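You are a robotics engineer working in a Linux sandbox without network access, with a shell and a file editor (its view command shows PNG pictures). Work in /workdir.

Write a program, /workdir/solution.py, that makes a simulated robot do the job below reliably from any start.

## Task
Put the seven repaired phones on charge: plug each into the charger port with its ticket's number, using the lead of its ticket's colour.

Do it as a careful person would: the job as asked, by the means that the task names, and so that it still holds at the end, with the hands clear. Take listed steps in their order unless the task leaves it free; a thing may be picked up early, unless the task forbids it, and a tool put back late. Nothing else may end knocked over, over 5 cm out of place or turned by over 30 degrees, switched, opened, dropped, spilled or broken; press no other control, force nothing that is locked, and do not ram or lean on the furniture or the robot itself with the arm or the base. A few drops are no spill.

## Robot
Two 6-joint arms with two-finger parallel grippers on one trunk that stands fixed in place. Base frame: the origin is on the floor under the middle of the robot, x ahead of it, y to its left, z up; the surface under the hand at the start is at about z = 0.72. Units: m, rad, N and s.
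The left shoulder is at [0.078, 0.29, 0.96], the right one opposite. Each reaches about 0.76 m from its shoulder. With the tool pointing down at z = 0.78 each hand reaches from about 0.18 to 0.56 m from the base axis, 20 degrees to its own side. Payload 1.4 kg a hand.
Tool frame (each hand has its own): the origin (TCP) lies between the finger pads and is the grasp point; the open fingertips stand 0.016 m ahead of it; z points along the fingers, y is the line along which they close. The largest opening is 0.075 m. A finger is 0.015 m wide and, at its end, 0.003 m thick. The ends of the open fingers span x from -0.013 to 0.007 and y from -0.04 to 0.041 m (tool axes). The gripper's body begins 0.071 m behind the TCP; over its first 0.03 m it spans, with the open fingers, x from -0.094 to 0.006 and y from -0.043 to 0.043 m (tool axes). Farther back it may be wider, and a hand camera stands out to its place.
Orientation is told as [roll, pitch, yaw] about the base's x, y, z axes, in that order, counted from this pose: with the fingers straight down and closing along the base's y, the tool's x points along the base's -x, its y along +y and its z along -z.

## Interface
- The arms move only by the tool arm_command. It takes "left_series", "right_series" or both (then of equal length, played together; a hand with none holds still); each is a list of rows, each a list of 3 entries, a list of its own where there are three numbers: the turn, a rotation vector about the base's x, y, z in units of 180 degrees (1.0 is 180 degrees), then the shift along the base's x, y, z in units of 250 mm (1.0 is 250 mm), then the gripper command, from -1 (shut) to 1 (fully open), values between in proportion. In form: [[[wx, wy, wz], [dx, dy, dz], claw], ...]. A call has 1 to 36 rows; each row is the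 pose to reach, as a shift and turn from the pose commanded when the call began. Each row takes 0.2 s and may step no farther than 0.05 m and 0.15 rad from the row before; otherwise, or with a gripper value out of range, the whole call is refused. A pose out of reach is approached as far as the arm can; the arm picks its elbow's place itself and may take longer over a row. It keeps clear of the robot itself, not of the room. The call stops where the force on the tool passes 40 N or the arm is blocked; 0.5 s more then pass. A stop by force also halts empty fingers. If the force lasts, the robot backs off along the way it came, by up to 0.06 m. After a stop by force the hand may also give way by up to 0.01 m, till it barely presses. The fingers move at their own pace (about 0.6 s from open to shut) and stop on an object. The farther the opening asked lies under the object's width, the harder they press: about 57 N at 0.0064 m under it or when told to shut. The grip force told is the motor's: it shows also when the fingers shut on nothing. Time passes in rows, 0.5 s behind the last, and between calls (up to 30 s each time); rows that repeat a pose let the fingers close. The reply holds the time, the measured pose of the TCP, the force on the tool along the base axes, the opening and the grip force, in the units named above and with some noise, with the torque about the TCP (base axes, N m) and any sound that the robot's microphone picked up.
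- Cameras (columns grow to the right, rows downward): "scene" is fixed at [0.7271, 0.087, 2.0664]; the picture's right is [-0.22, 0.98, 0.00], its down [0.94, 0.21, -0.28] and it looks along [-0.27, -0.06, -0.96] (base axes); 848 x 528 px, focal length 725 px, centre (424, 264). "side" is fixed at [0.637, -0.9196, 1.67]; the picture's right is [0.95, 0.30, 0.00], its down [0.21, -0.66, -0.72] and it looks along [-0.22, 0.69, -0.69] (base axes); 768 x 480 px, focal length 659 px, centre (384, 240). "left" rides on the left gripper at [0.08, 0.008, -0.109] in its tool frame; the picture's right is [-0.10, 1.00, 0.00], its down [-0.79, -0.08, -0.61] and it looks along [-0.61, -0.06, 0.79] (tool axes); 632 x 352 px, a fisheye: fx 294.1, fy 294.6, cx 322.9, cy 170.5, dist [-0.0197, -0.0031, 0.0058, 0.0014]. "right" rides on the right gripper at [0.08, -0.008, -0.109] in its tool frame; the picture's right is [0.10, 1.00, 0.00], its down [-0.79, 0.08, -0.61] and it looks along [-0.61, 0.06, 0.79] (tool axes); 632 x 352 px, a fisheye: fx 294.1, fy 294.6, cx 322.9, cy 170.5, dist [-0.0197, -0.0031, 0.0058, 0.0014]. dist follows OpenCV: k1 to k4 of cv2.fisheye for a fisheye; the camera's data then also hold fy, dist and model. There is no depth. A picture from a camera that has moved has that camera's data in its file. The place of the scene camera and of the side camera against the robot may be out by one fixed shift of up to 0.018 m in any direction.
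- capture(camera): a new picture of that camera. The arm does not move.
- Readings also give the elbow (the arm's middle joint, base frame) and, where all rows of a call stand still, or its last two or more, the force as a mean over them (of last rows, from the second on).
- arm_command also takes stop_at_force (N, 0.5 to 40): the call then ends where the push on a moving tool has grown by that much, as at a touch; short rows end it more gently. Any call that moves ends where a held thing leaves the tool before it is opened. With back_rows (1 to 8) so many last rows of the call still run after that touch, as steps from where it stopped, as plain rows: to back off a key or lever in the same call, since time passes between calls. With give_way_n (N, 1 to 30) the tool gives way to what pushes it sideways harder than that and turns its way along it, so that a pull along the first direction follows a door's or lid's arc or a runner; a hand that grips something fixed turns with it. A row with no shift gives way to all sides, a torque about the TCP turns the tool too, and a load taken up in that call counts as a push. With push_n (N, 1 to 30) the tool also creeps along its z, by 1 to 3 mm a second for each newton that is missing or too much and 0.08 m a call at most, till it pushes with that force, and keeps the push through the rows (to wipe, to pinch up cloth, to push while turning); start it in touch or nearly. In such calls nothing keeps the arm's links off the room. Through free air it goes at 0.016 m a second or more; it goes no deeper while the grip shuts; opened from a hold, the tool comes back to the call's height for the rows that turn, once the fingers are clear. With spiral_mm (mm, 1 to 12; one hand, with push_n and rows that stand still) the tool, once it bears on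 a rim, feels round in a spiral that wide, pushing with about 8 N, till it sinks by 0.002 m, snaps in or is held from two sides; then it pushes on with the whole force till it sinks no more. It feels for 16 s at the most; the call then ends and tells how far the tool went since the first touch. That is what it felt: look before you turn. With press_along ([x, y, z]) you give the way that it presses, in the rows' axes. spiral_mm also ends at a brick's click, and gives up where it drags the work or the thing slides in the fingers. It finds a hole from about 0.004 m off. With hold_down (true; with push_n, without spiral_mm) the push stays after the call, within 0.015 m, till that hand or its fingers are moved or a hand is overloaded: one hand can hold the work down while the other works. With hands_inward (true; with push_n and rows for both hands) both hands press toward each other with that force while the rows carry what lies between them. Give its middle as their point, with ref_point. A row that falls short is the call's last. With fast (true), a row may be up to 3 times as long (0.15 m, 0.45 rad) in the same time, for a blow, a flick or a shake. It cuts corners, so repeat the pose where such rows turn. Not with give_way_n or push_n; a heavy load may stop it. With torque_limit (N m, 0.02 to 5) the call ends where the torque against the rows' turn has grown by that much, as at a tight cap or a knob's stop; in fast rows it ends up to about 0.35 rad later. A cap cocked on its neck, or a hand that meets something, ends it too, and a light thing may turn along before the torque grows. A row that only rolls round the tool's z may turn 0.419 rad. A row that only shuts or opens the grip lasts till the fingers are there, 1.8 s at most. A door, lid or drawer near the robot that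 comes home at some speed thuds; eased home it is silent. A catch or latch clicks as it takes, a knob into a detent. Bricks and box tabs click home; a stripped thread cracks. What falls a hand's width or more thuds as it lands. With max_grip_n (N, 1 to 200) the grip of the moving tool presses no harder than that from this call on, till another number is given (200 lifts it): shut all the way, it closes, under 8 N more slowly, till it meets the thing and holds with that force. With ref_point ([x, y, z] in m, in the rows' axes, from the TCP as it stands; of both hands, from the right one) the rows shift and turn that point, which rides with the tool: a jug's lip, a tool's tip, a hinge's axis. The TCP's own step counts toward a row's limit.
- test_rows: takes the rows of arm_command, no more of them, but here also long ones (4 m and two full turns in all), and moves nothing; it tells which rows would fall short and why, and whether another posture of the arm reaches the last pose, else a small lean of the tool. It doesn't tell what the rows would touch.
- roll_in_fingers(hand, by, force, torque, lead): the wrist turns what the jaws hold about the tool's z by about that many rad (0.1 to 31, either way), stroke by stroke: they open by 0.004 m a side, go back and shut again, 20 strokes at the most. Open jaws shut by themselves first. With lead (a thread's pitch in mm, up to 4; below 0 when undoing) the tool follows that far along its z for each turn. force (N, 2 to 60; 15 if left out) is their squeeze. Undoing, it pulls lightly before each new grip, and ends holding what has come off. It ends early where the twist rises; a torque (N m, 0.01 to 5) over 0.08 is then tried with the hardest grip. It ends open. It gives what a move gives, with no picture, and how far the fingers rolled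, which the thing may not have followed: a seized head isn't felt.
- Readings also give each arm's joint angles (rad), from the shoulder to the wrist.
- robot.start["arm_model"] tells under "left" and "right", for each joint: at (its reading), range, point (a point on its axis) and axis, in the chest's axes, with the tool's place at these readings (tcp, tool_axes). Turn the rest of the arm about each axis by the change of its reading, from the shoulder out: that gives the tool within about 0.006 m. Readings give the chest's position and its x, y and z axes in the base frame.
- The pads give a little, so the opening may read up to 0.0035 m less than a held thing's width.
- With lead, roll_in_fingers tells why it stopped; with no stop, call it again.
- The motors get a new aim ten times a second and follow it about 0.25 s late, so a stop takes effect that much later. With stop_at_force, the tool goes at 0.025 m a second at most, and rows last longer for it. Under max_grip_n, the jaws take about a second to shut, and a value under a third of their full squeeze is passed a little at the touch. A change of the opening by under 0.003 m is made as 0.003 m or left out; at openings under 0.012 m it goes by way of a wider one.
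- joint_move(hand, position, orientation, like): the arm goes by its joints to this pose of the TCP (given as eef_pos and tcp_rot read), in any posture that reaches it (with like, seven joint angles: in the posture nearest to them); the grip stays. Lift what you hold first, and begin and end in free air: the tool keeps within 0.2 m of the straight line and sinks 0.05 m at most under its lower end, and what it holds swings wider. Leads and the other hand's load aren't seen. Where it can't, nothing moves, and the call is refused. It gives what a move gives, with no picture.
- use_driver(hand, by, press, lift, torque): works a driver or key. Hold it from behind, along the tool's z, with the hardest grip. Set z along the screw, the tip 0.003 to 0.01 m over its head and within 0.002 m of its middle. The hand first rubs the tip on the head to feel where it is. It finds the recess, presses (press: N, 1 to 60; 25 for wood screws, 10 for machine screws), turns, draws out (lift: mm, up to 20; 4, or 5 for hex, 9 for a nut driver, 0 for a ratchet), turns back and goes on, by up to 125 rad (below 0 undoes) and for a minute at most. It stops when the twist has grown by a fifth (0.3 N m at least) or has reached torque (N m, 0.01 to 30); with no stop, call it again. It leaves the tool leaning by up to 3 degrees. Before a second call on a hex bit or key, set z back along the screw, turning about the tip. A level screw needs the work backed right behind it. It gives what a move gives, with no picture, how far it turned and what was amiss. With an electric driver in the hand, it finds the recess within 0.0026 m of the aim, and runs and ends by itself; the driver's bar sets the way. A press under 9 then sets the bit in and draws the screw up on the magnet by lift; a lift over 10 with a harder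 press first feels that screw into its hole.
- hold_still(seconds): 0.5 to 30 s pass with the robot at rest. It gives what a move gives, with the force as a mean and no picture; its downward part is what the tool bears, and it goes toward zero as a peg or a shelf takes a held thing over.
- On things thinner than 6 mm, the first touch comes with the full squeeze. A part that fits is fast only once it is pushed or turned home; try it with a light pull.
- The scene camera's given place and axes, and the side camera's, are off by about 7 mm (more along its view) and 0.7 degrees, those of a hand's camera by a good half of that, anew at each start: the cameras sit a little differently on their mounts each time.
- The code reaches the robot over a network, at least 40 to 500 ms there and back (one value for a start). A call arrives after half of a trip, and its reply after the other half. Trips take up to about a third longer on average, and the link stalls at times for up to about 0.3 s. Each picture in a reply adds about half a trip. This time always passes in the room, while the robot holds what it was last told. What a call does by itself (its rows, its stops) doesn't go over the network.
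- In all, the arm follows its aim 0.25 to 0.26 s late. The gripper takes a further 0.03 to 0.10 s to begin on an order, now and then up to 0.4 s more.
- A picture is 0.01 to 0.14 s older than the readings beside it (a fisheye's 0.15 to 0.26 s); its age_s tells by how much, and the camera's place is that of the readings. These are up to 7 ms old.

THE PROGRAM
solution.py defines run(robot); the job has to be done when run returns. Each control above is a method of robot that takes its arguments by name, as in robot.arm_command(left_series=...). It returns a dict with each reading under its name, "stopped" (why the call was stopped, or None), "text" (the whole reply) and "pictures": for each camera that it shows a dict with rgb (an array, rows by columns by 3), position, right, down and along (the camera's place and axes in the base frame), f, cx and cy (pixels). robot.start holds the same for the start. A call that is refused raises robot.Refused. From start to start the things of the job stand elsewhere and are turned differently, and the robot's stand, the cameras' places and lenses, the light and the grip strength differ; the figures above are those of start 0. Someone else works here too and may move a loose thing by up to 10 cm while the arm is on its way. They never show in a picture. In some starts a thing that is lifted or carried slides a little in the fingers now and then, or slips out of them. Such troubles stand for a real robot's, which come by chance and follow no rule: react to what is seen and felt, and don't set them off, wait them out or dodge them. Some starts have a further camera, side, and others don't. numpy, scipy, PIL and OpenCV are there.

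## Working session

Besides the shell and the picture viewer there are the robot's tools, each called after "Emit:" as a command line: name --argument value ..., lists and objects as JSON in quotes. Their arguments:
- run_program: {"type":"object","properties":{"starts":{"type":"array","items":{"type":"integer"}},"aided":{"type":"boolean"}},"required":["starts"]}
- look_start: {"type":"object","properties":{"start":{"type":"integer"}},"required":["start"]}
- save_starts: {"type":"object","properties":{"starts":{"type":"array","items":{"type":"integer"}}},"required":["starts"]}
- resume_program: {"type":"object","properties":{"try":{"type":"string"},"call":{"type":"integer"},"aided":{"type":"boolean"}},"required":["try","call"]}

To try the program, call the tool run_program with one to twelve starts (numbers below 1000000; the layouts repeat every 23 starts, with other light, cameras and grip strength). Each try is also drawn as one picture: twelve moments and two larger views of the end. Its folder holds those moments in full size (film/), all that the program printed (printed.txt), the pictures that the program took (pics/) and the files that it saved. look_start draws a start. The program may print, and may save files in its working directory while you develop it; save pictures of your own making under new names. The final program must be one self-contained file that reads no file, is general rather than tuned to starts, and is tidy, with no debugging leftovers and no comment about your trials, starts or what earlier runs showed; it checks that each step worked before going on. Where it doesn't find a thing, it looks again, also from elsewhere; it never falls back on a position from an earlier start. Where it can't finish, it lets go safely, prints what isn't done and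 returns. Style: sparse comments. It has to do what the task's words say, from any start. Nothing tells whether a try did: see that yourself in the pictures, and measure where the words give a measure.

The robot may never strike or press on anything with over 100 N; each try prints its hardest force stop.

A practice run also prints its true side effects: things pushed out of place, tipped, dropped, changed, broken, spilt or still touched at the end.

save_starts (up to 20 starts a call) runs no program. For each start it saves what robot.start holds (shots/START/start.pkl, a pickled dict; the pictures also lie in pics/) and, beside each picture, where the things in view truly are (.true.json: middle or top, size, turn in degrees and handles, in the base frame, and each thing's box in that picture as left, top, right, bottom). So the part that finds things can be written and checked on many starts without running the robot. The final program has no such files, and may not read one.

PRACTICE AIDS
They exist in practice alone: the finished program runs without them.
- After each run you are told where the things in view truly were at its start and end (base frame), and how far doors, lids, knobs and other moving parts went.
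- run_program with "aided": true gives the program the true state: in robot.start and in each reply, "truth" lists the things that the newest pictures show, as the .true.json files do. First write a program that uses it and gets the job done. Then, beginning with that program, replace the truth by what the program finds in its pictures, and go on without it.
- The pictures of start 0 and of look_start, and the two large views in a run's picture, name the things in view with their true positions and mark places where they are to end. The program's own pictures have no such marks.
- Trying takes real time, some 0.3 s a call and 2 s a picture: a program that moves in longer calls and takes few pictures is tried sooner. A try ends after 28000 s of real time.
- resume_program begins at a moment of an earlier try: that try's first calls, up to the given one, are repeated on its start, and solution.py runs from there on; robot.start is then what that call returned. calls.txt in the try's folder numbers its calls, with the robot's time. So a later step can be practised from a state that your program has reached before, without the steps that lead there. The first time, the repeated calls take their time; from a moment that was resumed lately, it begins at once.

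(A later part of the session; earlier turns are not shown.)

```bash
cd /workdir; sed -n 1,300p src/g_job.py
```

```text
# ---------------------------------------------------------------- looking and moving about

LOOKOUTS = ((-0.07, 0.25, 0.21, 25), (-0.19, 0.30, 0.17, 15), (-0.19, 0.09, 0.17, 15))
FURTHER_LOOKOUTS = ((-0.12, 0.04, 0.15, 0), (-0.12, 0.18, 0.15, 0), (-0.12, 0.33, 0.15, 0),
                    (-0.2, 0.33, 0.2, -12), (-0.2, 0.1, 0.2, -12))
PARKING = {'left': 0.47, 'right': -0.43}


class Observer:
    """Moves the hands about and keeps the bench up to date with what their cameras show."""

    def __init__(self, robot):
        self.calibration = Calibration()
        self.arms = [Arm(robot, side, self.calibration) for side in SIDES]
        self.bench = Bench(self.arms)
        self.edges = rack_edges([0] * 7)

    def make_way(self, arm):
        for other in self.arms:
            park = hand(0.26, self.calibration.rack[1, 3] + PARKING[other.side], 0.98, lean=10)
            if other is not arm and norm(gap(park, other.reading)[3:]) > 0.03:
                way = shifted(other.reading, Z * max(0, 0.86 - other.reading[2, 3])), park
                other.play([other.chain.inverse(pose)[0] for pose in way], 0.04, rest=0)

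    def follow(self, arm, route, goal, **pace):
        """To the goal by way of the route, as far as that is within reach and clear of the robot's body."""
        cameras = [apply(self.calibration.rack @ pose, arm.mount[:3, 3]) for pose in route]
        route = [shifted(pose, X * max(0, BODY_FRONT - x) * (z < BODY_TOP)) for pose, (x, _, z) in zip(route, cameras)]
        arm.move(*(pose for pose in route if arm.solve(pose)[1] > 0), goal, **pace)

    def travel(self, arm, goal, height=TRAVEL_HEIGHT, **pace):
        start, end = (shifted(pose, Z * max(0, height - pose[2, 3])) for pose in (arm.pose, goal))
        way = gap(end, start)
        shares = np.linspace(0, 1, 7) if norm(way[3:5]) > 0.03 else []
        self.follow(arm, [nudged(start, share * way) for share in shares], goal, **pace)

    def look(self, arm):
        rgb, fingers = arm.picture(), finger_mask(arm.lens, arm.mount, arm.opening)
        hidden, expected = grown(fingers, 3), self.calibration.tool(arm) @ arm.mount
        bare = np.ones(len(self.edges.points), bool)
        for key in self.bench.seated:
            bare &= norm(self.edges.points - self.bench.ports[key], axis=1) > 0.015
        edges = Edges(*(column[bare] for column in self.edges))
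        for spread, reach in (((0.008, 0.003), 6), ((0.03, 0.01), 16)):
            fit = track_rack(arm.lens, grey_of(rgb), expected, edges, hidden, spread, reach)
            if fit.share > 0.5:
                self.calibration.update(arm, fit)
                arm.correction = gap(fit.pose @ inv(arm.mount), self.calibration.tool(arm))
                break
        view = View(arm.lens, rgb, arm.pose @ arm.mount, fingers)
        note('look', arm.side, fit.matched, fit.share, gap(fit.pose, expected) * 1e3, view=view, arm=arm)  #D
        return view

    def look_from(self, arm, x, y, z, lean):
        """A view from about there, or from as near as the arm gets."""
        self.make_way(arm)
        y = np.clip(y, arm.range[0] + 0.02, arm.range[1] - 0.02)
        poses = [hand(x + ahead, y, z, lean=lean) for ahead in np.arange(0, 0.15, 0.02)]
        arm.set_jaws(FULL_OPENING)
        with suppress(Trouble):
            self.travel(arm, next(filter(arm.can_reach, poses), poses[0]))
        return self.look(arm)

    def look_out(self, arm, lookout):
        x, y, z, lean = lookout
        return self.look_from(arm, x, 0.03 + SIDES[arm.side] * y, z, lean)

    def arm_for(self, y):
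        return self.arms[bool(y < 0.02)]

    def look_down_on(self, point):
        return self.look_from(self.arm_for(point[1]), min(point[0], 0) - 0.04, point[1], 0.11, 0)

    def locate_rack(self):
        for arm in self.arms:
            for x, y, z in ((0.38, 0.19, 0.93), (0.33, 0.12, 0.97), (0.43, 0.26, 0.95)):
                arm.play([arm.chain.inverse(hand(x, y * SIDES[arm.side], z))[0]])
                grey = grey_of(arm.picture())
                arm.find_mount()
                hidden = grown(finger_mask(arm.lens, arm.mount, arm.opening), 3)
                fit = find_rack(arm.lens, grey, arm.reading @ arm.mount, self.edges, hidden)
                note('rack', fit.matched, fit.share)  #D
                if fit.matched > 100 and fit.share > 0.65:
                    self.calibration.update(arm, fit)
                    break
            else:
                raise Trouble('the rack was not found')

    def survey(self):
        views, tickets = [], []
        for arm in self.arms:
            views += [self.look_out(arm, lookout) for lookout in LOOKOUTS]
            arm.find_mount()
        for slot in range(7):
            ticket = self.read_ticket(slot, views, tickets)
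            tickets.append(ticket)
            self.bench.assign((ticket.colour, WIDE), charger_port(ticket.number))
            self.bench.assign((ticket.colour, NARROW), phone_port(slot))
        note('tickets', [(t.colour, int(t.number)) for t in tickets], 'rack', self.calibration.rack[:2, 3])  #D
        self.edges = rack_edges([ticket.skew for ticket in tickets])
        for colour in COLOURS:
            self.note_plugs(colour, views)
        for key in self.bench.ports:
            if key not in self.bench.loose:
                self.bench.guess(key, self.bench.place(twin(key)))
                self.search(key, 6)

    def read_ticket(self, slot, views, others):
        for x, z in ((-0.04, 0.15), (-0.08, 0.12), (-0.02, 0.19), (None, None)):
            readings = [ticket for ticket in (read_ticket(view, slot) for view in views) if ticket and all(
                ticket.colour != other.colour and ticket.number != other.number for other in others)]
            if readings:
                return max(readings, key=lambda ticket: ticket.clarity)
            if x is not None:
                views = [self.look_from(self.arm_for(PHONE_Y[slot]), x, PHONE_Y[slot], z, WORKING_LEAN)]
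        raise Trouble('a ticket could not be read')

    def sightings(self, colour, views):
        """The places where something like a loose plug of this colour shows, each with its fits and their weights."""
        bench, places = self.bench, []
        taken = [seated_pose(bench.ports[key], key[1])[:3, 3] for key in bench.seated if key[0] == colour]
        taken += [(arm.pose @ arm.held.pose)[:3, 3] for arm in self.arms if arm.held]
        for view in views:
            for fits in view.plugs(colour):
                best = min(fits, key=lambda plug: plug.misfit)
                point = best.pose[:3, 3]
                ray = view.pose[:3, 3] - point
                if (best.seen < 0.45 or ray[2] < 0.33 * norm(ray)
                        or any(norm(np.cross(seat - point, ray)) < 0.022 * norm(ray) for seat in taken)
                        or colour == 'white' and (ray[2] < 0.5 * norm(ray) or apply(self.calibration.rack, point)[0] < BODY_FRONT)):
                    continue
                place = next((place for place in places if norm(place[0][1][0].pose[:3, 3] - point) < 0.015), None)
                if place is None:
                    places.append(place := [])
                place.append((best.seen / (ray @ ray), fits))
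        return places

    def note_plugs(self, colour, views, leeway=0.04, reach=np.inf):
        """Updates where this lead's loose plugs lie; tells the kinds that were seen.

        A poor fit, as of a tilted plug, counts only within `leeway` of where that plug last was,
        and a good one within `reach`."""
        keys = [key for key in self.bench.loose_keys(colour) if not any(arm.held and arm.held[:2] == key for arm in self.arms)]
        places = self.sightings(colour, views) if keys else []
        merit, best = np.zeros((len(places), len(keys))), {}
        for (i, place), (k, key) in itertools.product(enumerate(places), enumerate(keys)):
            fits = [(weight * np.exp(-10 * fits[key[1] is NARROW].misfit), fits[key[1] is NARROW]) for weight, fits in place]
            best[i, k] = plug = max(fits, key=lambda fit: fit[0])[1]
            moved = norm(plug.pose[:2, 3] - self.bench.place(key))
            if plug.misfit < (0.55 if moved < leeway else 0.2) and moved < reach:
                merit[i, k] = sum(fit[0] for fit in fits) * (1 + closeness(moved, 0.03))
        seen = [best[pair] for pair in zip(*linear_sum_assignment(-merit)) if merit[pair] > 0]
        for plug in seen:
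            self.bench.loose[plug[:2]] = plug
            note('plug', colour, plug.kind.name, plug.pose[:2, 3], np.degrees(heading(plug.pose)), plug.misfit, plug.seen, len(places))  #D
        return [plug.kind for plug in seen]

    def search(self, key, looks):
        """Looks for a plug from more and more places, the nearest first; tells whether it was found."""
        (colour, kind), last = key, self.bench.place(key)
        lookouts = sorted(itertools.product(self.arms, LOOKOUTS + FURTHER_LOOKOUTS),
                          key=lambda item: abs(SIDES[item[0].side] * item[1][1] - last[1]))
        views = [self.look_down_on(last)]
        for arm, lookout in lookouts[:looks]:
            if kind in self.note_plugs(colour, views[-1:]):
                return True
            views.append(self.look_out(arm, lookout))
        return kind in self.note_plugs(colour, views, leeway=0.3)

    def how_far_out(self, view, key):
        """How far a plug stands out from its seat; infinite if it isn't at its port."""
        home = seated_pose(self.bench.ports[key], key[1])
        plug = view.fit_plug(*key, home, ((X * MM,), ()), close=True)
        note('seat', key[0], key[1].name, gap(plug.pose, home)[3:], plug.misfit, plug.seen)  #D
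        return home[0, 3] - plug.pose[0, 3] if plug.misfit < 0.35 else np.inf


# ---------------------------------------------------------------- handling one plug

SEEMING_TILT = np.radians(2.5)


class Handler(Observer):
    """Picks plugs up, carries them, lays them down and plugs them in."""

    def take(self, key, arms, careful):
        """Lifts a plug off the table; tells the arm, whether the plug sits fit for its port and whether a lead crossed it."""
        options = lambda: grips(arms, self.bench.loose[key], directions=(False,) if careful else (False, True))
        for _ in range(3):
            grip = next(options(), None)
            if grip is None:
                self.search(key, 2)
                if not any(options()):
                    raise Trouble('it lies out of reach')
            elif found := self.approach(key, grip):
                view, plug, crossed = found
                clutter, opening = opening_for(view, plug, grip)
                if careful and clutter > 0.1:
                    raise Trouble('a lead lies in the way')
                self.close_on(grip, plug, opening)
                if not 4.6 * MM < grip.arm.opening < WIDE.width + 0.8 * MM:
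                    raise Trouble('the fingers did not close on it alone')
                return grip.arm, self.take_up(plug, grip, crossed), crossed
        raise Trouble('it could not be made out')

    def approach(self, key, grip):
        """Brings the open fingers over a plug and looks at it closely; tells nothing if it doesn't lie as planned."""
        (colour, kind), arm = key, grip.arm
        note('== pick', colour, kind.name, arm.side, grip.lean, grip.backwards, True)  #D
        planned = self.bench.loose[key].pose
        self.make_way(arm)
        arm.set_jaws(kind.width + 14 * MM)
        hovers = [grip_pose(planned, kind, grip, along, 0.05) for along in (-0.03, -0.015, 0)]
        self.travel(arm, next(filter(arm.can_reach, hovers), hovers[-1]))
        overview = self.look(arm)
        if kind not in self.note_plugs(colour, [overview], reach=0.15):
            if not self.search(key, 4):
                raise Trouble('it was not found')
            return None
        pose = self.bench.loose[key].pose
        pose = pose @ flat(0, 0, 0, np.pi * (pose[:3, 0] @ planned[:3, 0] < -0.85))
        change = gap(pose, planned)
        if norm(change[3:]) > 0.035 or abs(change[2]) > 0.5 or not can_work_at(arm, grip_pose(pose, kind, grip)):
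            return None
        self.travel(arm, grip_pose(pose, kind, grip, lift=0.018), 0.05)
        view = self.look(arm)
        plug, reverse = (view.fit_plug(colour, kind, pose @ flat(0, 0, 0, yaw), close=True) for yaw in (0, np.pi))
        crossed = max(view.crossed(plug), overview.crossed(self.bench.loose[key]))
        note('close', plug.misfit, reverse.misfit, plug.seen, 'crossed', crossed)  #D
        if plug.misfit > min(0.55, 1.5 * reverse.misfit + 0.02):
            self.bench.loose[key] = min(plug, reverse, key=lambda fit: fit.misfit)
            return None
        return view, plug, crossed > 12

    def close_on(self, grip, thing, opening):
        arm = grip.arm
        if abs(opening - arm.opening) > 3 * MM:
            arm.work_jaws(opening)
        sag = arm.force[2], round((arm.commanded - arm.reading)[2, 3] * 2e3, 1)  #D
        arm.play([arm.aim_for(grip_pose(thing.pose, thing.kind, grip, -arm.overreach, -3 * MM))], stride=0.006)
        note('down', gap(arm.pose, grip_pose(thing.pose, thing.kind, grip)) * 1e3, 'F', arm.force[2], 'sag', sag)  #D
        arm.work_jaws(0)
        note('width', arm.opening * 1e3)  #D

    def take_up(self, plug, grip, crossed):
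        """Measures how the plug sits in the fingers and lifts it; tells whether it sits fit for its port."""
        arm, kind = grip.arm, plug.kind
        lying = centred(inv(arm.pose) @ plug.pose)
        view = self.look(arm)
        height, guess = fingertip_height(arm.pose), arm.pose @ lying
        guess = flat(*guess[:2, 3], kind.height / 2 + (height if height < 1.8 * MM else 0), heading(guess))
        plug = view.fit_plug(plug.colour, kind, guess, ((guess[:3, 0] * MM,), ()), close=True)
        inset = apply(inv(plug.pose) @ arm.pose, FINGER_TIP)[0] + kind.length / 2
        arm.held = plug._replace(pose=centred(inv(arm.pose) @ (plug.pose if plug.misfit < 0.35 else guess)))
        note('held', height * 1e3, inset * 1e3, gap(plug.pose, guess)[3:], plug.misfit, plug.seen, arm.overreach * 1e3)  #D
        square = grip[1:] == (WORKING_LEAN, False) and plug.misfit < 0.35 and abs(arm.opening - kind.width) < 1.3 * MM
        arm.overreach = np.clip(arm.overreach + 0.5 * square * (inset - INSET), -2 * MM, 5 * MM)
        fit = square and -3 * MM < inset < (6.2 if kind is WIDE else 9) * MM
        arm.squeeze = FIRM if fit and not crossed else GENTLE
        self.lift(arm, -0.035 * crossed * guess[:3, 0])
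        arm.squeeze = FIRM if fit else GENTLE
        return fit

    def lift(self, arm, draw):
        """Draws what is held out from under other leads, then raises it."""
        route = [pose for pose in (shifted(arm.pose, Z * 3 * MM + draw * share) for share in (0, 0.5, 1))
                 if can_work_at(arm, pose)] or [arm.pose]
        arm.move(*route, shifted(route[-1], Z * (CARRY_HEIGHT - route[-1][2, 3])), stride=0.012, rest=0)

    def take_by_cable(self, key, skip):
        """Takes a lead by its cable, near a plug that can't be gripped; tells the arm."""
        colour, kind = key
        point = apply(self.bench.loose[key].pose, -0.03 * X)[:2]
        anchors = [self.bench.ports[twin(key)]] if twin(key) in self.bench.seated else []
        strands = [strand for strand in self.look_down_on(point).strands(colour, point)
                   if all(norm(strand.pose[:3, 3] - anchor) > 0.11 for anchor in anchors)]
        arms = sorted(self.arms, key=lambda arm: arm is not self.arm_for(point[1]))
        choices = ((strand, grip) for strand in strands[3 * skip:] or strands for grip in grips(arms, strand, (12, 0, -10, 25)))
        strand, grip = next(choices, (None, None))
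        if strand is None:
            self.search(key, 16)
            raise Trouble('no bare stretch of its cable was found')
        arm = grip.arm
        note('== cable', colour, kind.name, arm.side, grip.lean, grip.backwards, strand.pose[:2, 3], strand.distance, len(strands))  #D
        self.make_way(arm)
        arm.set_jaws(14 * MM)
        self.travel(arm, grip_pose(strand.pose, CABLE, grip, lift=0.03))
        changes = [gap(seen.pose, strand.pose) for seen in self.look(arm).strands(colour, strand.pose[:2, 3])]
        change = min(changes, key=lambda change: norm(change[3:]), default=np.ones(6))
        if norm(change[3:]) < 0.02:
            strand = strand._replace(pose=nudged(strand.pose, np.r_[0, 0, np.arctan(np.tan(change[2])), change[3:]]))
        self.close_on(grip, strand, 14 * MM)
        if not 0.5 * MM < arm.opening < 7.5 * MM:
            raise Trouble('the fingers did not close on its cable alone')
        end = strand.pose @ flat(np.clip(strand.distance + 0.03, 0.03, 0.06), 0, 1.5 * MM)
        arm.held = Plug(colour, kind, inv(arm.pose) @ end, 0.0, 0.0)
        self.lift(arm, -0.045 * end[:3, 0])
        return arm
```

```bash
cd /workdir; sed -n 300,560p src/g_job.py; cat src/z_main.py dev/tail.py dev/build.sh dev/sm.py dev/p.sh dev/raw.py dev/vn.py
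```

```text
        return arm

    def press_home(self, key, out):
        """Grips a plug that stands `out` from its seat and pushes it in."""
        (_, kind), port, arm = key, self.bench.ports[key], self.bench.inserters[key][0]
        note('== press', key[0], kind.name, out)  #D
        tool = shifted(grip_at_port(arm, kind, port), -X * out)
        self.make_way(arm)
        arm.set_jaws(kind.width + 8 * MM)
        self.travel(arm, shifted(tool, Z * 0.025))
        self.look(arm)
        arm.move(tool, stride=0.006)
        arm.work_jaws(0)
        note('width', arm.opening * 1e3)  #D
        if abs(arm.opening - kind.width) > 1.3 * MM:
            raise Trouble('the fingers did not close on it alone')
        arm.held = Plug(*key, centred(inv(arm.pose) @ shifted(seated_pose(port, kind), -X * out)), 0.0, 0.0)
        arm.squeeze = FIRM
        Insertion(arm, port).push_home(-np.inf)
        self.leave_seated(arm)

    def carry(self, arm, goal, top):
        self.follow(arm, arch(arm, goal, self.bench.place(twin(arm.held[:2])), top), goal @ inv(arm.held.pose), ease=3)

    def hang_over(self, arm, spot, aside, goal):
        """Lifts the whole lead clear of the others and lets it down at the spot; the held plug ends at the goal."""
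        up, down = ascent(arm), descent(arm, spot, aside)
        arm.move(*up, ease=6, rest=0)
        across = [shifted(down[0], Y * (y - down[0][1, 3])) for y in np.linspace(up[-1][1, 3], down[0][1, 3], 5)[1:-1]]
        arm.move(*(aloft(arm, pose, HANGING_HEIGHT) for pose in across), down[0], ease=7, rest=12)
        self.follow(arm, down, goal @ inv(arm.held.pose), stride=0.024, ease=5)

    def hang_at_phone(self, arm):
        """Lets the lead down at its phone, and again if its wide plug lands where a narrow end will run over it."""
        key, aside = arm.held[:2], ASIDE[NARROW]
        spot = self.standoff(key)
        room = min([0.12] + [y - spot[1, 3] for y in PHONE_Y if y > spot[1, 3] + 0.01])
        lookouts = [frame((x, spot[1, 3], 0.06), turn(Y * 0.26)) for x in (-0.085, -0.07, -0.055)]
        lookout = next((pose for pose in lookouts if arm.can_reach(pose @ inv(arm.held.pose))), lookouts[-1])
        for _ in range(3):
            self.hang_over(arm, spot, aside, lookout)
            if arm.opening < 0.4 * MM:
                raise Trouble('it left the fingers')
            if self.note_plugs(key[0], [self.look(arm)]):
                ends = apply(self.bench.loose[twin(key)].pose, np.outer([-0.012, 0.02], X))[:, 1] - spot[1, 3]
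                note('landed', ends, aside)  #D
                if ends.min() > 0.014 and ends.max() < room - 0.022:
                    break
                aside += np.clip(0.5 * (0.036 - ends.mean()), -0.015, 0.015)
        self.follow(arm, [shifted(spot, Z * 0.015 - X * 0.01) @ inv(arm.held.pose)], spot @ inv(arm.held.pose), stride=0.015)

    def look_over(self, arm, spot):
        """Two views of a spot, from either side, with the plug in hand; tells also whether a lead hangs in the grip."""
        views, clinging = [], []
        for side in sorted((1, -1), key=lambda side: side * (spot[1, 3] - arm.pose[1, 3])):
            tools = [shifted(spot, Z * 0.045 + Y * side * y) @ inv(arm.held.pose) for y in (0.025, 0)]
            self.travel(arm, next(filter(arm.can_reach, tools), tools[-1]), CARRY_HEIGHT)
            views.append(self.look(arm))
            clinging.append(views[-1].crossed(arm.held._replace(pose=arm.pose @ arm.held.pose)))
        note('cling', np.array(clinging))  #D
        self.note_plugs(arm.held.colour, views, reach=0.2)
        return views, min(clinging) > 15

    def set_down(self, arm, spots, views):
        """Lays the held plug on the spot that is clearest in the views."""
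        held, spot = arm.held, clearest(spots, arm, views)
        note('put', spot[:2, 3], np.degrees(heading(spot)))  #D
        tool = spot @ inv(held.pose)
        self.travel(arm, shifted(tool, Z * 0.012), CARRY_HEIGHT, rest=0)
        arm.play([arm.aim_for(shifted(tool, -Z * MM))], stride=0.006)
        self.bench.loose[held[:2]] = held._replace(pose=spot)
        self.let_go(arm, 14 * MM)

    def let_go(self, arm, spare):
        arm.held = None
        arm.work_jaws(min(arm.opening + spare, FULL_OPENING))
        here = arm.pose
        if here[2, 3] < 0.1:
            back = -0.025 * X * (here[0, 3] > -0.06)
            self.follow(arm, [shifted(here, Z * 0.02 + back / 5)], shifted(here, Z * max(0.03, 0.075 - here[2, 3]) + back),
                        stride=0.015)

    def check_hold(self, arm, view):
        """Follows a small slide or tilt of the plug in the fingers."""
        held = arm.held
        guess = arm.pose @ held.pose
        across = np.cross(guess[:3, 3] - view.pose[:3, 3], guess[:3, 1])
        shifts = (across / norm(across) * MM,)
        plug = view.fit_plug(held.colour, held.kind, guess, (shifts, ()), close=True)
        tilted = view.fit_plug(held.colour, held.kind, guess, (shifts, (guess[:3, 1] / 20,)), close=True)
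        tilt = gap(tilted.pose, guess)[:3] @ guess[:3, 1] - SEEMING_TILT
        note('hold', arm.opening, gap(plug.pose, guess)[3:], plug.misfit, plug.seen, gap(tilted.pose, guess)[3:], 'pitch', np.degrees(tilt), tilted.misfit)  #D
        if held.colour == 'white':
            tilt = max(tilt, 0)
        if abs(tilt) > np.radians(3.5):
            plug = tilted._replace(pose=nudged(tilted.pose, np.r_[-SEEMING_TILT * guess[:3, 1], 0, 0, 0]))
        slide = norm(gap(plug.pose, guess)[3:])
        if plug.misfit > 0.4 or slide > 4 * MM or not -8 < np.degrees(tilt) < 14:
            raise Trouble('it slid in the fingers')
        if slide > 0.6 * MM or abs(tilt) > np.radians(3.5):
            arm.held = plug._replace(pose=centred(inv(arm.pose) @ plug.pose))

    def standoff(self, key):
        return frame(self.bench.ports[key] - X * STANDOFF - tip_of(key[1]))

    def plug_in(self, arm):
        key = arm.held[:2]
        for _ in range(2):
            view = self.look(arm)
            self.check_hold(arm, view)
            with suppress(Missed):
                Insertion(arm, view.find_port(self.bench.ports[key], key[1])).run()
                return self.leave_seated(arm)
        raise Trouble('it would not go into its port')

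    def leave_seated(self, arm):
        arm.play([arm.joints], rest=0)
        self.bench.seat(arm.held[:2])
        self.let_go(arm, 8 * MM)

    def recover(self):
        """Lays down what is still held and lifts the hands clear."""
        for arm in self.arms:
            held, place = arm.held, (arm.pose @ arm.held.pose)[:2, 3] if arm.held else None
            if held:
                self.bench.guess(held[:2], place)
                with suppress(Trouble):
                    if arm.opening > 0.4 * MM:
                        arm.move(shifted(arm.pose, X * min(0, -0.05 - place[0])), stride=0.01, rest=0)
                        anchored = twin(held[:2]) in self.bench.seated
                        spots = self.bench.resting_spots(arm, self.bench.beside(held[:2]) if anchored else place[1])
                        spot = clearest(spots, arm)
                        self.carry(arm, shifted(spot, Z * 0.045), 0)
                        self.set_down(arm, spots, self.look_over(arm, spot)[0])
            if arm.held or arm.pose[2, 3] < 0.05:
                with suppress(Trouble):
                    self.let_go(arm, 10 * MM)
                for key in self.bench.loose_keys(held.colour) if held else ():
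                    self.search(key, 4)


# ---------------------------------------------------------------- the job

MOST_TURNS, MOST_TURNS_PER_LEAD, INSPECTIONS = 70, 24, 3
SEATED_WITHIN = 4 * MM


class Job(Handler):
    def __init__(self, robot):
        super().__init__(robot)
        self.turns, self.setbacks = Counter(), Counter()

    def shift(self, arm, fit, lane):
        """Moves the held lead to a lane; if that is by its phone and the grip allows, it is plugged in there."""
        bench, key = self.bench, arm.held[:2]
        if not can_hang(arm, lane, 0.01):
            lane = bench.free_lanes([bench.lie(colour) for colour in COLOURS if colour != key[0]], [arm])[0][1]
        side = -1 if key[1] is NARROW else 1
        bench.guess(twin(key), (RESTING_X, lane - side * SPACING / 2))
        bench.detours[key[0]] += lane != bench.home(key[0])
        if fit and key[1] is NARROW and lane == bench.home(key[0]) and arm in bench.inserters[key]:
            self.hang_at_phone(arm)
            self.plug_in(arm)
        else:
            spots = bench.resting_spots(arm, lane + side * SPACING / 2)
            spot = clearest(spots, arm)
            self.hang_over(arm, spot, ASIDE[key[1]], shifted(spot, Z * 0.045))
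            self.set_down(arm, spots, self.look_over(arm, spot)[0])

    def sort(self, colour, lane):
        """Moves a loose lead. After each setback it is taken in another way."""
        bench, setbacks = self.bench, self.setbacks[colour]
        ends, way = bench.loose_keys(colour), setbacks % 6
        arms = sorted(self.arms, key=lambda arm: -SIDES[arm.side] * (lane + self.calibration.rack[1, 3]))
        source = bench.place(ends[0])
        if way % 3 == 2:
            arm, fit = self.take_by_cable(ends[way // 3], setbacks // 6), False
        else:
            key, movers = ends[way % 3], [arm for arm in arms if can_hang(arm, lane)]
            arm, fit, _ = self.take(key, movers if any(grips(movers, bench.loose[key])) else arms, careful=way < 2)
        self.setbacks[colour] = 0
        self.shift(arm, fit, lane)
        near = [other for other in COLOURS if (lie := bench.lie(other)).loose and lie.low - 0.17 < source[1] < lie.high + 0.17]
        for other in near:
            self.setbacks[other] = 0
        if near:
            view = self.look_from(self.arm_for(source[1]), -0.19, source[1], 0.17, 15)
            for other in near:
                self.note_plugs(other, [view], reach=0.15)

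    def finish(self, colour):
        """Plugs in the second end of a lead. After each setback it is taken in another way."""
        key, = self.bench.loose_keys(colour)
        way, inserters = self.setbacks[colour] % 3, self.bench.inserters[key]
        if way == 2:
            arm, fit, crossed = self.take_by_cable(key, self.setbacks[colour] // 3), False, False
        else:
            arm, fit, crossed = self.take(key, inserters + [arm for arm in self.arms if arm not in inserters], False)
        self.setbacks[colour] = 0
        if crossed or not fit or arm not in inserters:
            spots = self.bench.resting_spots(arm, self.bench.beside(key), arm if arm in inserters else inserters[0])
            spot = clearest(spots, arm)
            if abs(spot[1, 3] - arm.pose[1, 3]) > 0.1:
                self.carry(arm, shifted(spot, Z * 0.045), 0)
            views, hooked = self.look_over(arm, spot)
            # A lead that is caught in the grip would drag its phone along.
            if hooked or not fit or arm not in inserters:
                return self.set_down(arm, spots, views)
        self.carry(arm, self.standoff(key), 0.2)
        self.plug_in(arm)

    def take_turn(self, colours):
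        """Sorts loose leads first. Then the leads are finished from the charger outward, so none covers a plug."""
        loose = {colour: 0.15 * self.setbacks[colour] for colour in colours if self.bench.lie(colour).loose}
        inmost = min(colours, key=lambda colour: abs(self.bench.ports[colour, NARROW][1]))
        colour, lane = self.bench.next_shift(loose) if loose else (inmost, None)
        note('#### turn', colour, lane, self.setbacks[colour], loose and [(c[0], round(float(y), 2)) for c, y in self.bench.whole[1]])  #D
        self.turns[colour] += 1
        try:
            self.sort(colour, lane) if loose else self.finish(colour)
        except Trouble as trouble:
            note('!! TROUBLE', colour, '-', trouble)  #D
            self.setbacks[colour] += 1
            self.recover()

    def inspect(self):
        """Looks at every plug that was put in; tells whether all of them are still seated."""
        view, all_seated = None, True
        for key in sorted(self.bench.seated, key=lambda key: self.bench.ports[key][1]):
            port = self.bench.ports[key]
            out = self.how_far_out(view, key) if view and abs(view.pose[1, 3] - port[1]) < 0.09 else np.inf
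            for x, y, z in ((-0.06, 0.03, 0.11), (-0.04, 0, 0.08), (-0.03, -0.02, 0.12)):
                if out > SEATED_WITHIN:
                    view = self.look_from(self.arm_for(port[1]), x, port[1] + y, z, WORKING_LEAN)
                    out = min(out, self.how_far_out(view, key))
            if out > SEATED_WITHIN:
                note('== unseated', key[0], key[1].name, out)  #D
                view, all_seated = None, False
                self.bench.guess(key, port[:2] - (0.06, 0))
                if out < key[1].shell + 3 * MM:
                    with suppress(Trouble):
                        self.press_home(key, out)
                    self.recover()
        return all_seated

    def unfinished(self):
        return [colour for colour in COLOURS if self.bench.loose_keys(colour)
                and self.turns[colour] < MOST_TURNS_PER_LEAD and self.turns.total() < MOST_TURNS]

    def work(self):
        self.locate_rack()
        self.survey()
        for _ in range(INSPECTIONS):
            while colours := self.unfinished():
                self.take_turn(colours)
            if self.inspect():
                break
        self.make_way(None)


def run(robot):
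    job = Job(robot)
    try:
        job.work()
    except (Trouble, robot.Refused) as trouble:
        print('Stopped early: %s.' % trouble)
        with suppress(robot.Refused):
            job.recover()
    for colour, kind in itertools.product(COLOURS, KINDS):
        if (colour, kind) not in job.bench.seated:
            print('Not done: the %s plug of the %s lead is not in its port.' % (kind.name, colour))

import pickle as _pk, time as _t
_CAP=620; _LOG=[]; _N=[0]; _ROBOT=[None]
np.set_printoptions(precision=2,suppress=True,linewidth=200)
def _fmt(a):
    if isinstance(a,(float,np.floating)): return '%.4g'%a
    if isinstance(a,np.ndarray) and abs(a).max()<1 and a.size<4: return str(np.round(a*1e3,1))+'mm'
    return str(a)
def note(*a,view=None,arm=None):
    line='%d %s'%(_N[0],' '.join(map(_fmt,a))); rec=dict(line=line,call=_N[0])
    if view is not None: rec.update(jpg=cv2.imencode('.png',view.rgb)[1],pose=view.pose,mount=arm.mount,opening=arm.opening,side=arm.side,held=arm.held and (arm.held.colour,arm.held.kind.name,arm.held.pose),rack=arm.calibration.parts(arm.side)[0],truth=_ROBOT[0].truth)
    _LOG.append(rec)
class _Spy:
    def __init__(s,r): s.r=r; s.start=r.start; s.Refused=r.Refused; s.truth=None
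    def __getattr__(s,n):
        def f(**k):
            if _N[0]>=_CAP: raise SystemError('call cap')
            _N[0]+=1; rep=getattr(s.r,n)(**k); s.truth=rep.get('truth'); s.last=rep; return rep
        return f
_run=run
def run(robot):
    _ROBOT[0]=_Spy(robot); t=_t.time()
    try: _run(_ROBOT[0])
    except SystemError as e: print(e)
    finally:
        open('notes.txt','w').write('\n'.join(r['line'] for r in _LOG)+'\n'); _pk.dump(_LOG,open('notes.pkl','wb')); print('real %d s'%(_t.time()-t))
#!/bin/bash
# build.sh [main file]
cd /workdir; cat src/[a-y]_*.py ${1:-src/z_main.py} dev/tail.py > solution.py; python3 -m py_compile solution.py
# compact story of a run: sm.py [from-to] runs...
import sys,re
lo,hi=0,1e9
SH={'a lead lies in the way':'WAY','it was not found':'NOTFOUND','the fingers did not close on it alone':'ALONE','it slid in the fingers':'SLID','it would not go into its port':'NOGO','the fingers did not close on its cable alone':'CALONE','it left the fingers':'LEFT','it could not be made out':'UNCLEAR','it lies out of reach':'REACH'}
for run in sys.argv[1:]:
    if not run.startswith('runs'): lo,hi=map(int,run.split('-')); continue
    out='# '+run
    for l in open(run+'/notes.txt'):
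        l=l.strip(); w=l.split(); n=int(w[0])
        if not lo<=n<=hi: continue
        if w[1]=='####': out+=' | %d %s%s'%(n,w[3][0].upper(),'' if w[4]=='None' else '@%d'%round(float(w[4])*100))
        elif w[1]=='==':
            if w[2]=='pick': out+=' %s%s'%(w[4][0],w[5][0])+('' if w[6]=='25' else 'L'+w[6])+('b' if w[7]=='True' else '')+('' if w[8]=='True' else 'x')
            else: out+=' %d:%s-%s%s'%(n,w[2].upper(),w[3][0].upper(),w[4][0])
        elif w[1]=='landed': v=re.findall(r'-?\d+\.?\d*',l[l.index('['):l.index(']')]); out+='[%d]'%((float(v[0])+float(v[1]))/2)
        elif w[1]=='close': out+='X'*(float(w[-1])>12)
        elif w[1]=='cling': v=re.findall(r'-?\d+\.?\d*',l[l.index('['):l.index(']')]); out+='H'*(min(map(float,v))>15)
        elif w[1]=='try': out+='.'
        elif w[1]=='astray': out+='(astray)'
        elif w[1]=='!!': t=' '.join(w[5:]); out+='!'+SH.get(t,t)
        elif w[1]=='STOP': out+='(STOP%d %s)'%(n,l.split(':')[1][:30] if ':' in l else l[-40:])
        elif w[1]=='heard:': out+='+' if 'snap' in l else '<'+' '.join(w[2:])+'>'
        elif w[1]=='put': v=re.findall(r'-?\d+\.?\d*',l[l.index('['):l.index(']')]); out+='>%d,%d'%(float(v[0])/10,round(float(v[1])/10))
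    print(out+' END %d'%n)
#!/bin/bash
# p.sh run from to [colour]
awk -v a=$2 -v b=$3 '$1>=a && $1<=b' /workdir/runs/$1/notes.txt | grep -v -E ' (look|clutter|port) ' | awk -v c="$4" '$2!="plug" || $3==c' | sed -E 's/\[\(.*//; s/ +/ /g; s/([0-9]\.[0-9][0-9])[0-9]+/\1/g' | cut -c1-150; echo
# raw.py out cols scale run calls... : whole looks, turned so that the rack is on top
import sys
exec(open('/workdir/dev/vn.py').read().split("if __name__")[0])
ims=[]
for a in sys.argv[4:]:
    if a.startswith('runs'): V=views_of(a); continue
    c=min(V,key=lambda k:abs(k-int(a))); im=cv2.resize(V[c]['rgb'][290::-1,-40:40:-1,::-1].copy(),None,fx=float(sys.argv[3]),fy=float(sys.argv[3]),interpolation=cv2.INTER_AREA)
    cv2.putText(im,str(c),(3,14),0,.5,(0,255,255),1); ims.append(im)
cv2.imwrite(sys.argv[1],tile(ims,int(sys.argv[2])))
# vn.py run out scale cols w h calls...   : crops of looks round the fingertips with the model drawn in
import sys,json
exec(open('/workdir/dev/load.py').read())
def lens_of(run,side):
    j=json.load(open(run+'/pics/000_%s.json'%side)); j['rgb']=np.zeros((352,632,3),np.uint8); return Lens(j)
def views_of(run):
    L={s:lens_of(run,s) for s in SIDES}; out={}
    for r in pickle.load(open(run+'/notes.pkl','rb')):
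        if 'jpg' in r:
            r['rgb']=cv2.imdecode(r['jpg'],1); r['lens']=L[r['side']]; out[r['call']]=r
    return out
def view_of(r): return View(r['lens'],r['rgb'],r['pose'],finger_mask(r['lens'],r['mount'],r['opening']))
KN={'wide':WIDE,'narrow':NARROW}
def crop(r,sc,w,h,draw=True,at=None,gamma=.8):
    lens=r['lens']; c=lens.project(r['mount'],MM*np.array([-8,0,26.])) if at is None else at
    x0,y0=int(np.clip(c[0]-w/2,0,632-w)),int(np.clip(c[1]-h/2,0,352-h))
    im=cv2.resize(r['rgb'][y0:y0+h,x0:x0+w,::-1].copy(),None,fx=sc,fy=sc,interpolation=cv2.INTER_CUBIC)
    im=(255*(im/255.)**gamma).astype(np.uint8)
    P=lambda p:((lens.project(r['pose'],p)-[x0,y0]+.5)*sc-.5)
    if draw:
        if r['held']:
            tool=r['pose']@inv(r['mount']); k=KN[r['held'][1]]
            for s in [plug_solids(k)[i] for i in (1,3)]:
                cv2.polylines(im,[cv2.convexHull((P(apply(tool@r['held'][2],s))*16).astype(np.int32))],True,(255,0,255),1,cv2.LINE_AA,4)
        for k in range(7):
            for m,a,b in ((charger_port(k+1),6.75,2.87),(phone_port(k),4.3,1.2)):
                cv2.polylines(im,[(P(m+MM*np.array([(0,a,b),(0,-a,b),(0,-a,-b),(0,a,-b)]))*16).astype(np.int32)],True,(0,255,0),1,cv2.LINE_AA,4)
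    cv2.putText(im,str(r['call']),(3,14),0,.5,(0,255,255),1)
    return im
def tile(ims,cols):
    while len(ims)%cols: ims.append(ims[0]*0)
    return np.vstack([np.hstack(ims[k:k+cols]) for k in range(0,len(ims),cols)])
if __name__=='__main__':
    out,sc,cols,w,h=sys.argv[1],float(sys.argv[2]),int(sys.argv[3]),int(sys.argv[4]),int(sys.argv[5]); ims=[]
    for a in sys.argv[6:]:
        if a.startswith('runs'): V=views_of(a); continue
        ims.append(crop(V[min(V,key=lambda k:abs(k-.1-int(a.rstrip('n'))))],sc,w,h,not a.endswith('n')))
    cv2.imwrite(out,tile(ims,cols))
```

```bash
cd /workdir; ls runs | tail -30; python3 dev/sm.py runs/025_*; ls runs/025_start36 runs/025_start36/film; nproc
```

```text
018_start0
018_start1
018_start2
018_start3
019_start1
020_start14
021_start0
021_start1
021_start2
021_start6
022_start0
022_start1
022_start2
022_start6
023_start0
023_start1
023_start2
023_start3
023_start4
023_start6
024_start28
024_start30
024_start31
024_start32
025_start30
025_start33
025_start34
025_start35
025_start36
025_start37
# runs/025_start30 | 24 R@34 nl[8][18].+ | 52 G@42 nl[15].+ | 75 W@12 nr>-7,10 | 97 Y@-14 nr[4][16][31].+ | 128 B@-22 nr[23].+ | 152 W@26 nl[3].+ | 183 P@18 nr nr nr!UNCLEAR | 196 P@18 wr>-6,20 | 216 O@-30 nr[10][11][5].+ | 245 P@18 nl[13][22].+ | 271 Y wr wr wr!UNCLEAR | 280 Y wr!SLID>-6,-11 | 303 Y wr wrb wr!UNCLEAR | 309 Y 311:CABLE-Yw>-11,-8 | 324 Y wr wr wr!UNCLEAR | 330 Y wr wr(STOP340  the held thing left the tool;)!the right arm was stopped on its way | 344 Y 346:CABLE-Yw>-13,-12 | 359 Y wr wr wr!UNCLEAR | 381 Y wr wr wr!UNCLEAR | 403 Y 405:CABLE-Yw>-13,-11 | 418 Y wr wr wr!UNCLEAR | 428 Y wrX>-8,-6 | 445 Y wr>-8,-7 | 461 Y wr>-8,-7 | 478 Y wr>-8,-7 | 495 Y wr>-8,-7 | 512 Y wr>-8,-7 | 529 Y wr>-8,-7 | 546 Y wr>-8,-7 | 563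 Y wr>-8,-7 | 580 Y wrX>-8,-6 | 597 Y wr>-8,-7 | 613 Y wr END 620
# runs/025_start33 | 18 R@34 nl[8][17]...+ | 48 G@42 nl[11][3][9].+ | 79 P@10 nr>-5,8 | 101 O@-30 nr[25].+ | 124 P@18 nl.+ | 156 B@7 nl>-7,5 | 175 W@26 nlX!WAY | 181 W@26 wl>-8,28 | 203 Y@-14 nr[6][22].+ | 228 B@-22 nr[21].+ | 249 W@26 nl[29]..+ | 272 Y wr.+ | 290 P wl.+ | 308 B wr.+ | 326 W wlX<pop>.+ | 348 O wr.+ | 366 R wl.+ | 384 G wl.+ 417:UNSEATED-Wn | 419 W nl nr nl!UNCLEAR | 432 W nl nl!UNCLEAR | 444 W 446:CABLE-Wn!CALONE | 452 W nl nl!UNCLEAR | 464 W nr nl<pop>(astray)......!NOGO>-8,1 | 500 W nlX!ALONE | 509 W 512:CABLE-Wn!CALONE | 518 W nl nl nlXH>-8,1 | 543 W nl nl nl!UNCLEAR | 553 W nr nlX!SLIDH>-8,1 | 581 W nlH>-8,1 | 597 W nlH>-8,1 | 613 W nl END 620
# runs/025_start34 | 18 R@34 nl[8][19].+ | 46 G@42 nl[44].+ | 69 B@19 nl nlX!WAY | 79 Y@-14 nr[1][20].+ | 107 B@19 wl>-8,22 | 129 B@-22 nr.+ | 162 P@18 nr>-6,15 | 183 O@-30 nr[32].+ | 206 W@26 nl[7][16][27].+ | 236 P@18 nl[6][20].+ | 261 Y wr.+ | 279 P wr.+ | 296 B wr wr.+ | 315 W wl.+ | 335 O wr wrX............!NOGO>-8,-28 | 393 O wrX<pop>.+ | 414 R wl>-7,35 | 432 R wl.+ | 449 G wl.+ 475:UNSEATED-Bn | 486 B nr nrbXH>-8,-10 | 505 B nr nrbXH>-8,-10 | 523 B nr>-8,-13 | 539 B nr>-5,-13 | 555 B nrH>-7,-13 | 571 B nr>-5,-13 | 587 B nr>-5,-13 | 603 B nr>-8,-13 | 619 B nr END 619
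# runs/025_start35 | 18 B@-40 nrL0X>-8,-44 | 42 R@34 nl[13][22].+ | 67 G@42 nl[20].+ | 90 W@19 nr>-5,17 | 112 W@26 nl.+ | 144 P@18 nrL-10>-8,14 | 168 Y@-14 nr[9][26].+ | 193 B@-22 nr[13][26].+ | 218 O@-30 nr[8][28].+ | 246 P@18 nl[12][21]............!NOGO>-8,14 | 299 P@18 wl>-6,20 | 321 P@18 nl[10][17].+ | 346 Y wrL12H>-8,-11 | 363 Y wr>-8,-11 | 379 Y wr.+ | 396 P wrL12>-8,18 | 413 P wr.+ | 430 B wrL12>-8,-19 | 446 B wr.+ | 463 W wr wlL12X>-6,25 | 482 W wr.+ | 503 O wrL12>-9,-28 | 519 O wr.+ | 536 R wl wl.+ | 556 G wl............!NOGO>-8,46 | 605 G wl. END 620
# runs/025_start36 | 18 O@-40 nr>-7,-42 | 39 B@9 nl>-6,7 | 61 R@34 nl[9][18].+ | 88 G@42 nl[-2][7][7].+ | 119 W@26 nr>-8,-5 | 141 W@26 nl[8][18].+ | 170 P@-1 nr>-8,-4 | 191 Y@-14 nr[14].+ | 214 O@-30 nr[7][9].+ | 243 B@-22 nrX[0][23].+ | 272 P@18 nl[7][17].+ | 297 Y wr wrX.+ | 321 P wr.+ | 338 B wr.+ | 355 W wl.+ | 373 O wr.+ | 391 R wl.+ | 409 G wl.+ END 440
# runs/025_start37 | 18 Y@-14 nr[3][22].+ | 45 B@-22 nrX!WAY | 51 B@-22 wr>-7,-19 | 74 R@34 nl[3][17].....+ | 109 G@42 nl[14][1][4].+ | 140 P@18 nr[5][20].+ | 169 B@-22 nr[8][21].+ | 196 O@-30 nr[3][23].+ | 223 W@2 nr nr nr!UNCLEAR | 233 W@2 wrX>-8,5 | 254 W@26 nl[39].+ | 276 Y wrH>-7,-11 | 293 Y wr.+ | 310 P wr.+ | 328 B wr...+ | 347 W wrX.+ | 368 O wr.+ | 385 R wl>-8,24 | 403 R wr wlX>-10,23 | 424 R wr wlX>-9,24 | 444 R wr wlX>-9,24 | 464 R wr wlX>-9,24 | 484 R wr wlX>-9,24 | 504 R wr wlX>-8,24 | 524 R wr wlX>-9,24 | 544 R wr wlX>-8,24 | 564 R wr wlX>-9,24 | 584 R wr wlH>-8,24 | 604 R wr wl>-8,24 END 620
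runs/025_start36:
calls.txt
film
film.png
notes.pkl
notes.txt
pics
printed.txt
solution.py

runs/025_start36/film:
00_0s.png
01_45s.png
02_82s.png
03_122s.png
04_187s.png
05_269s.png
06_435s.png
07_605s.png
08_799s.png
09_938s.png
10_1097s.png
11_1224s.png
2
```

View /workdir/runs/025_start36/film.png

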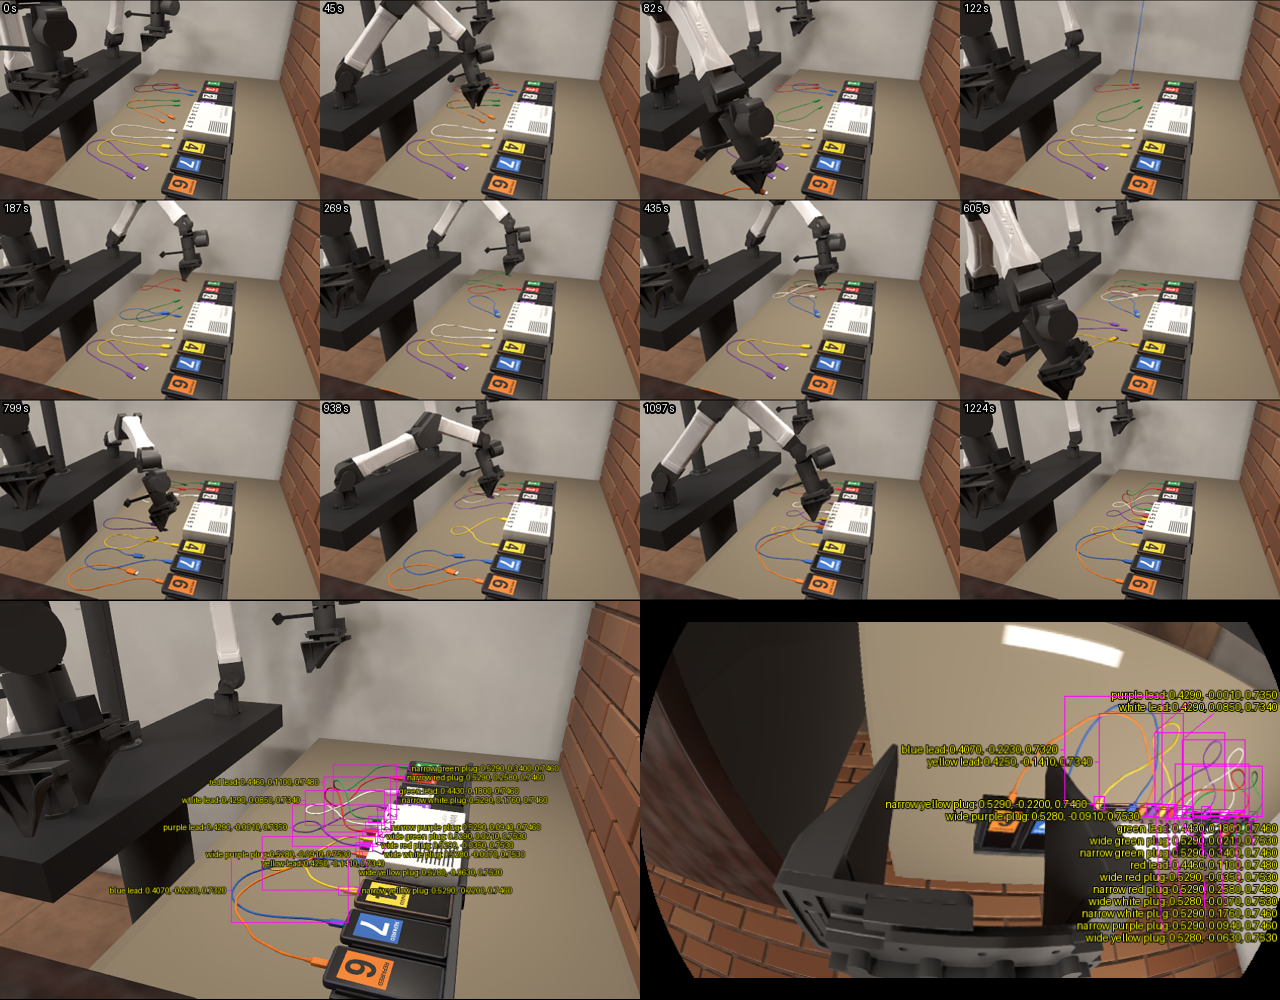

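```bash
cd /workdir; dev/p.sh 025_start37 347 368 white; python3 dev/raw.py v/a.png 3 0.75 runs/025_start37 273 349 351 354 358 362 370 387 405; cat runs/025_start37/printed.txt | tail -5
```

```text
347 #### turn white None 0 {}
347 == pick white wide right 25 False True
349 plug white wide [-101.4 274.4]mm 46.33 0.15 1 1
351 close 0.09 0.11 0.99 crossed 29.27
352 down [ 6.03 -1.35 -0.87 0.36 1.05 -0.07] F 0.6 sag (np.float64(0.5), np.float64(-3.0))
353 width 15.3
354 held -0.40 3.08 [1. 1. 0.]mm 0.08 0.88 1.16
359 cling [0. 0.]mm
361 hold 0.01 [0.6 0. 1. ]mm 0.06 0.74 [1.3 0. 2.2]mm pitch -12.84 0.06
362 near [-5. 1.3 -1.6]mm
363 touch [1.6 0.4 1.7]mm
364 try [1.6 0. 0.3]mm [4.4 0.6 1.2]mm [ 0. -1.2 0.6]mm
365 heard: snap
365 push 15 [9.4 0.3 1.5]mm
368 #### turn orange None 0 {}
368 == pick orange wide right 25 False True

call cap
real 1570 s
```

View /workdir/v/a.png

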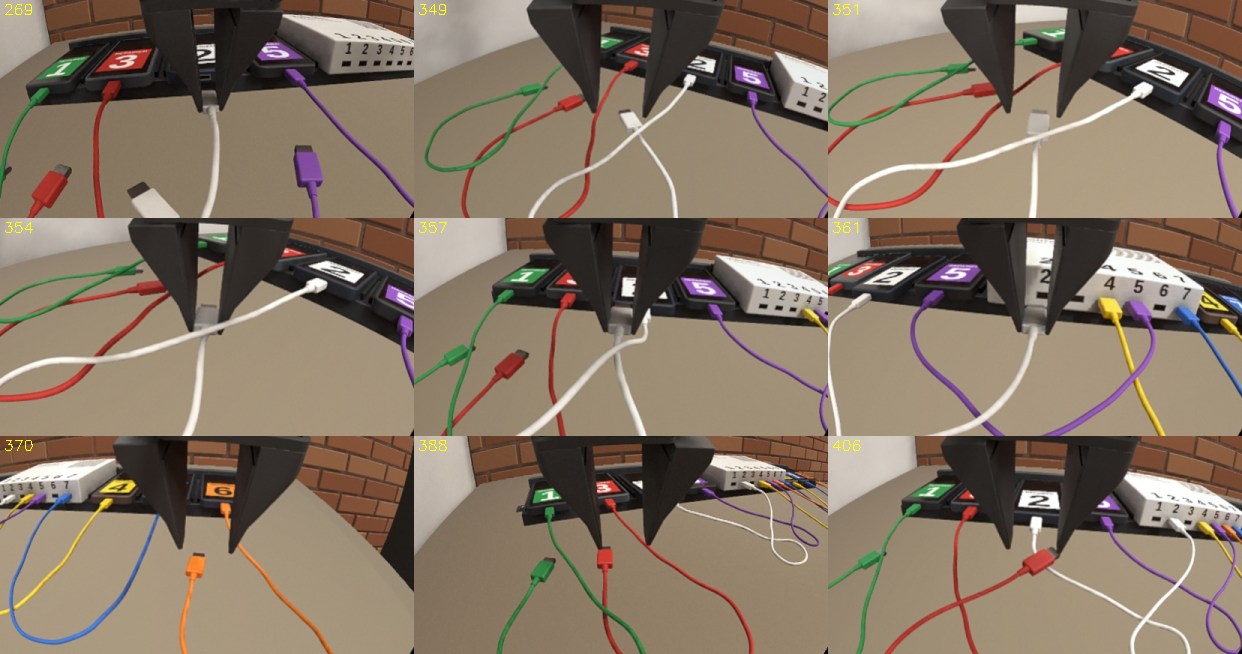

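```bash
cd /workdir; dev/p.sh 025_start34 335 414 orange | grep -v ' try '; python3 dev/raw.py v/a.png 3 0.75 runs/025_start34 200 337 341 344 347 350 354 395 397 400 403 407
```

```text
335 #### turn orange None 0 {}
335 == pick orange wide right 25 False True
338 plug orange wide [ -92.5 -251.5]mm -4.24 0.13 0.68 1
338 == pick orange wide right 25 False True
340 plug orange wide [ -93.9 -251.5]mm -3.23 0.12 0.72 1
342 close 0.08 0.13 0.70 crossed 38.92
343 down [-0.11 5.98 -3.06 0.14 0.47 -0.53] F 4.8 sag (np.float64(0.8), np.float64(0.9))
344 width 15.1
345 held -0.85 5.37 [ 1. -0.1 0. ]mm 0.06 0.55 -0.93
350 cling [28.41 0.22]
352 hold 0.01 [-0.3 -0. -0.5]mm 0.02 0.85 [-0.3 -0. -0.5]mm pitch 1.15 0.00
353 near [-4.3 -0.6 -0.5]mm
354 touch [ 3.4 -1.6 1.6]mm
356 push 15 [ 4.7 -1.1 1.2]mm
358 push 15 [ 5. -1.1 1.1]mm
360 push 15 [ 4.6 -1.2 1.4]mm
362 push 15 [ 5.1 -0.8 1. ]mm
364 push 15 [ 4.9 -0.4 1.1]mm
366 push 15 [ 4.6 -0.4 0.8]mm
368 hold 0.01 [-0.3 -0. -0.4]mm 0.01 0.85 [-0.2 -0. -0.4]mm pitch 0.27 0.00
369 near [-5. -0.1 0.5]mm
370 touch [ 3.1 -0.5 1.9]mm
372 push 15 [ 4.1 -2.4 0.3]mm
374 push 15 [ 3.9 -3.1 0.4]mm
376 push 15 [ 3.9 -2. 0.7]mm
378 push 15 [ 4. -1.7 1. ]mm
380 push 15 [ 2.9 2. -2.7]mm
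382 push 15 [ 3. 2.1 -0.5]mm
383 !! TROUBLE orange - it would not go into its port
389 cling [44.71 0.32]
389 put [ -85. -276.3]mm 0
393 #### turn orange None 1 {}
393 == pick orange wide right 25 False True
395 plug orange wide [ -77.5 -277.4]mm -7.49 0.06 0.81 1
397 close 0.04 0.12 0.98 crossed 149.6
398 down [-0.88 -2.48 -5.22 0.65 -1.67 -0.49] F 3.8 sag (np.float64(1.2), np.float64(-1.7))
399 width 15.4
400 held -0.29 3.30 [ 1.6 -0.2 0. ]mm 0.07 0.63 0.24
405 cling [52.42 0.01]
406 heard: pop
407 hold 0.01 [0.4 0. 0.6]mm 0.11 0.79 [-0.3 -0. -0.5]mm pitch 5.85 0.01
408 near [-4.8 -0.5 0.1]mm
409 touch [4. 0.5 3.1]mm
411 heard: snap
411 push 15 [12.1 -0.1 0.2]mm
414 #### turn red None 0 {}
414 == pick red wide left 25 False True
```

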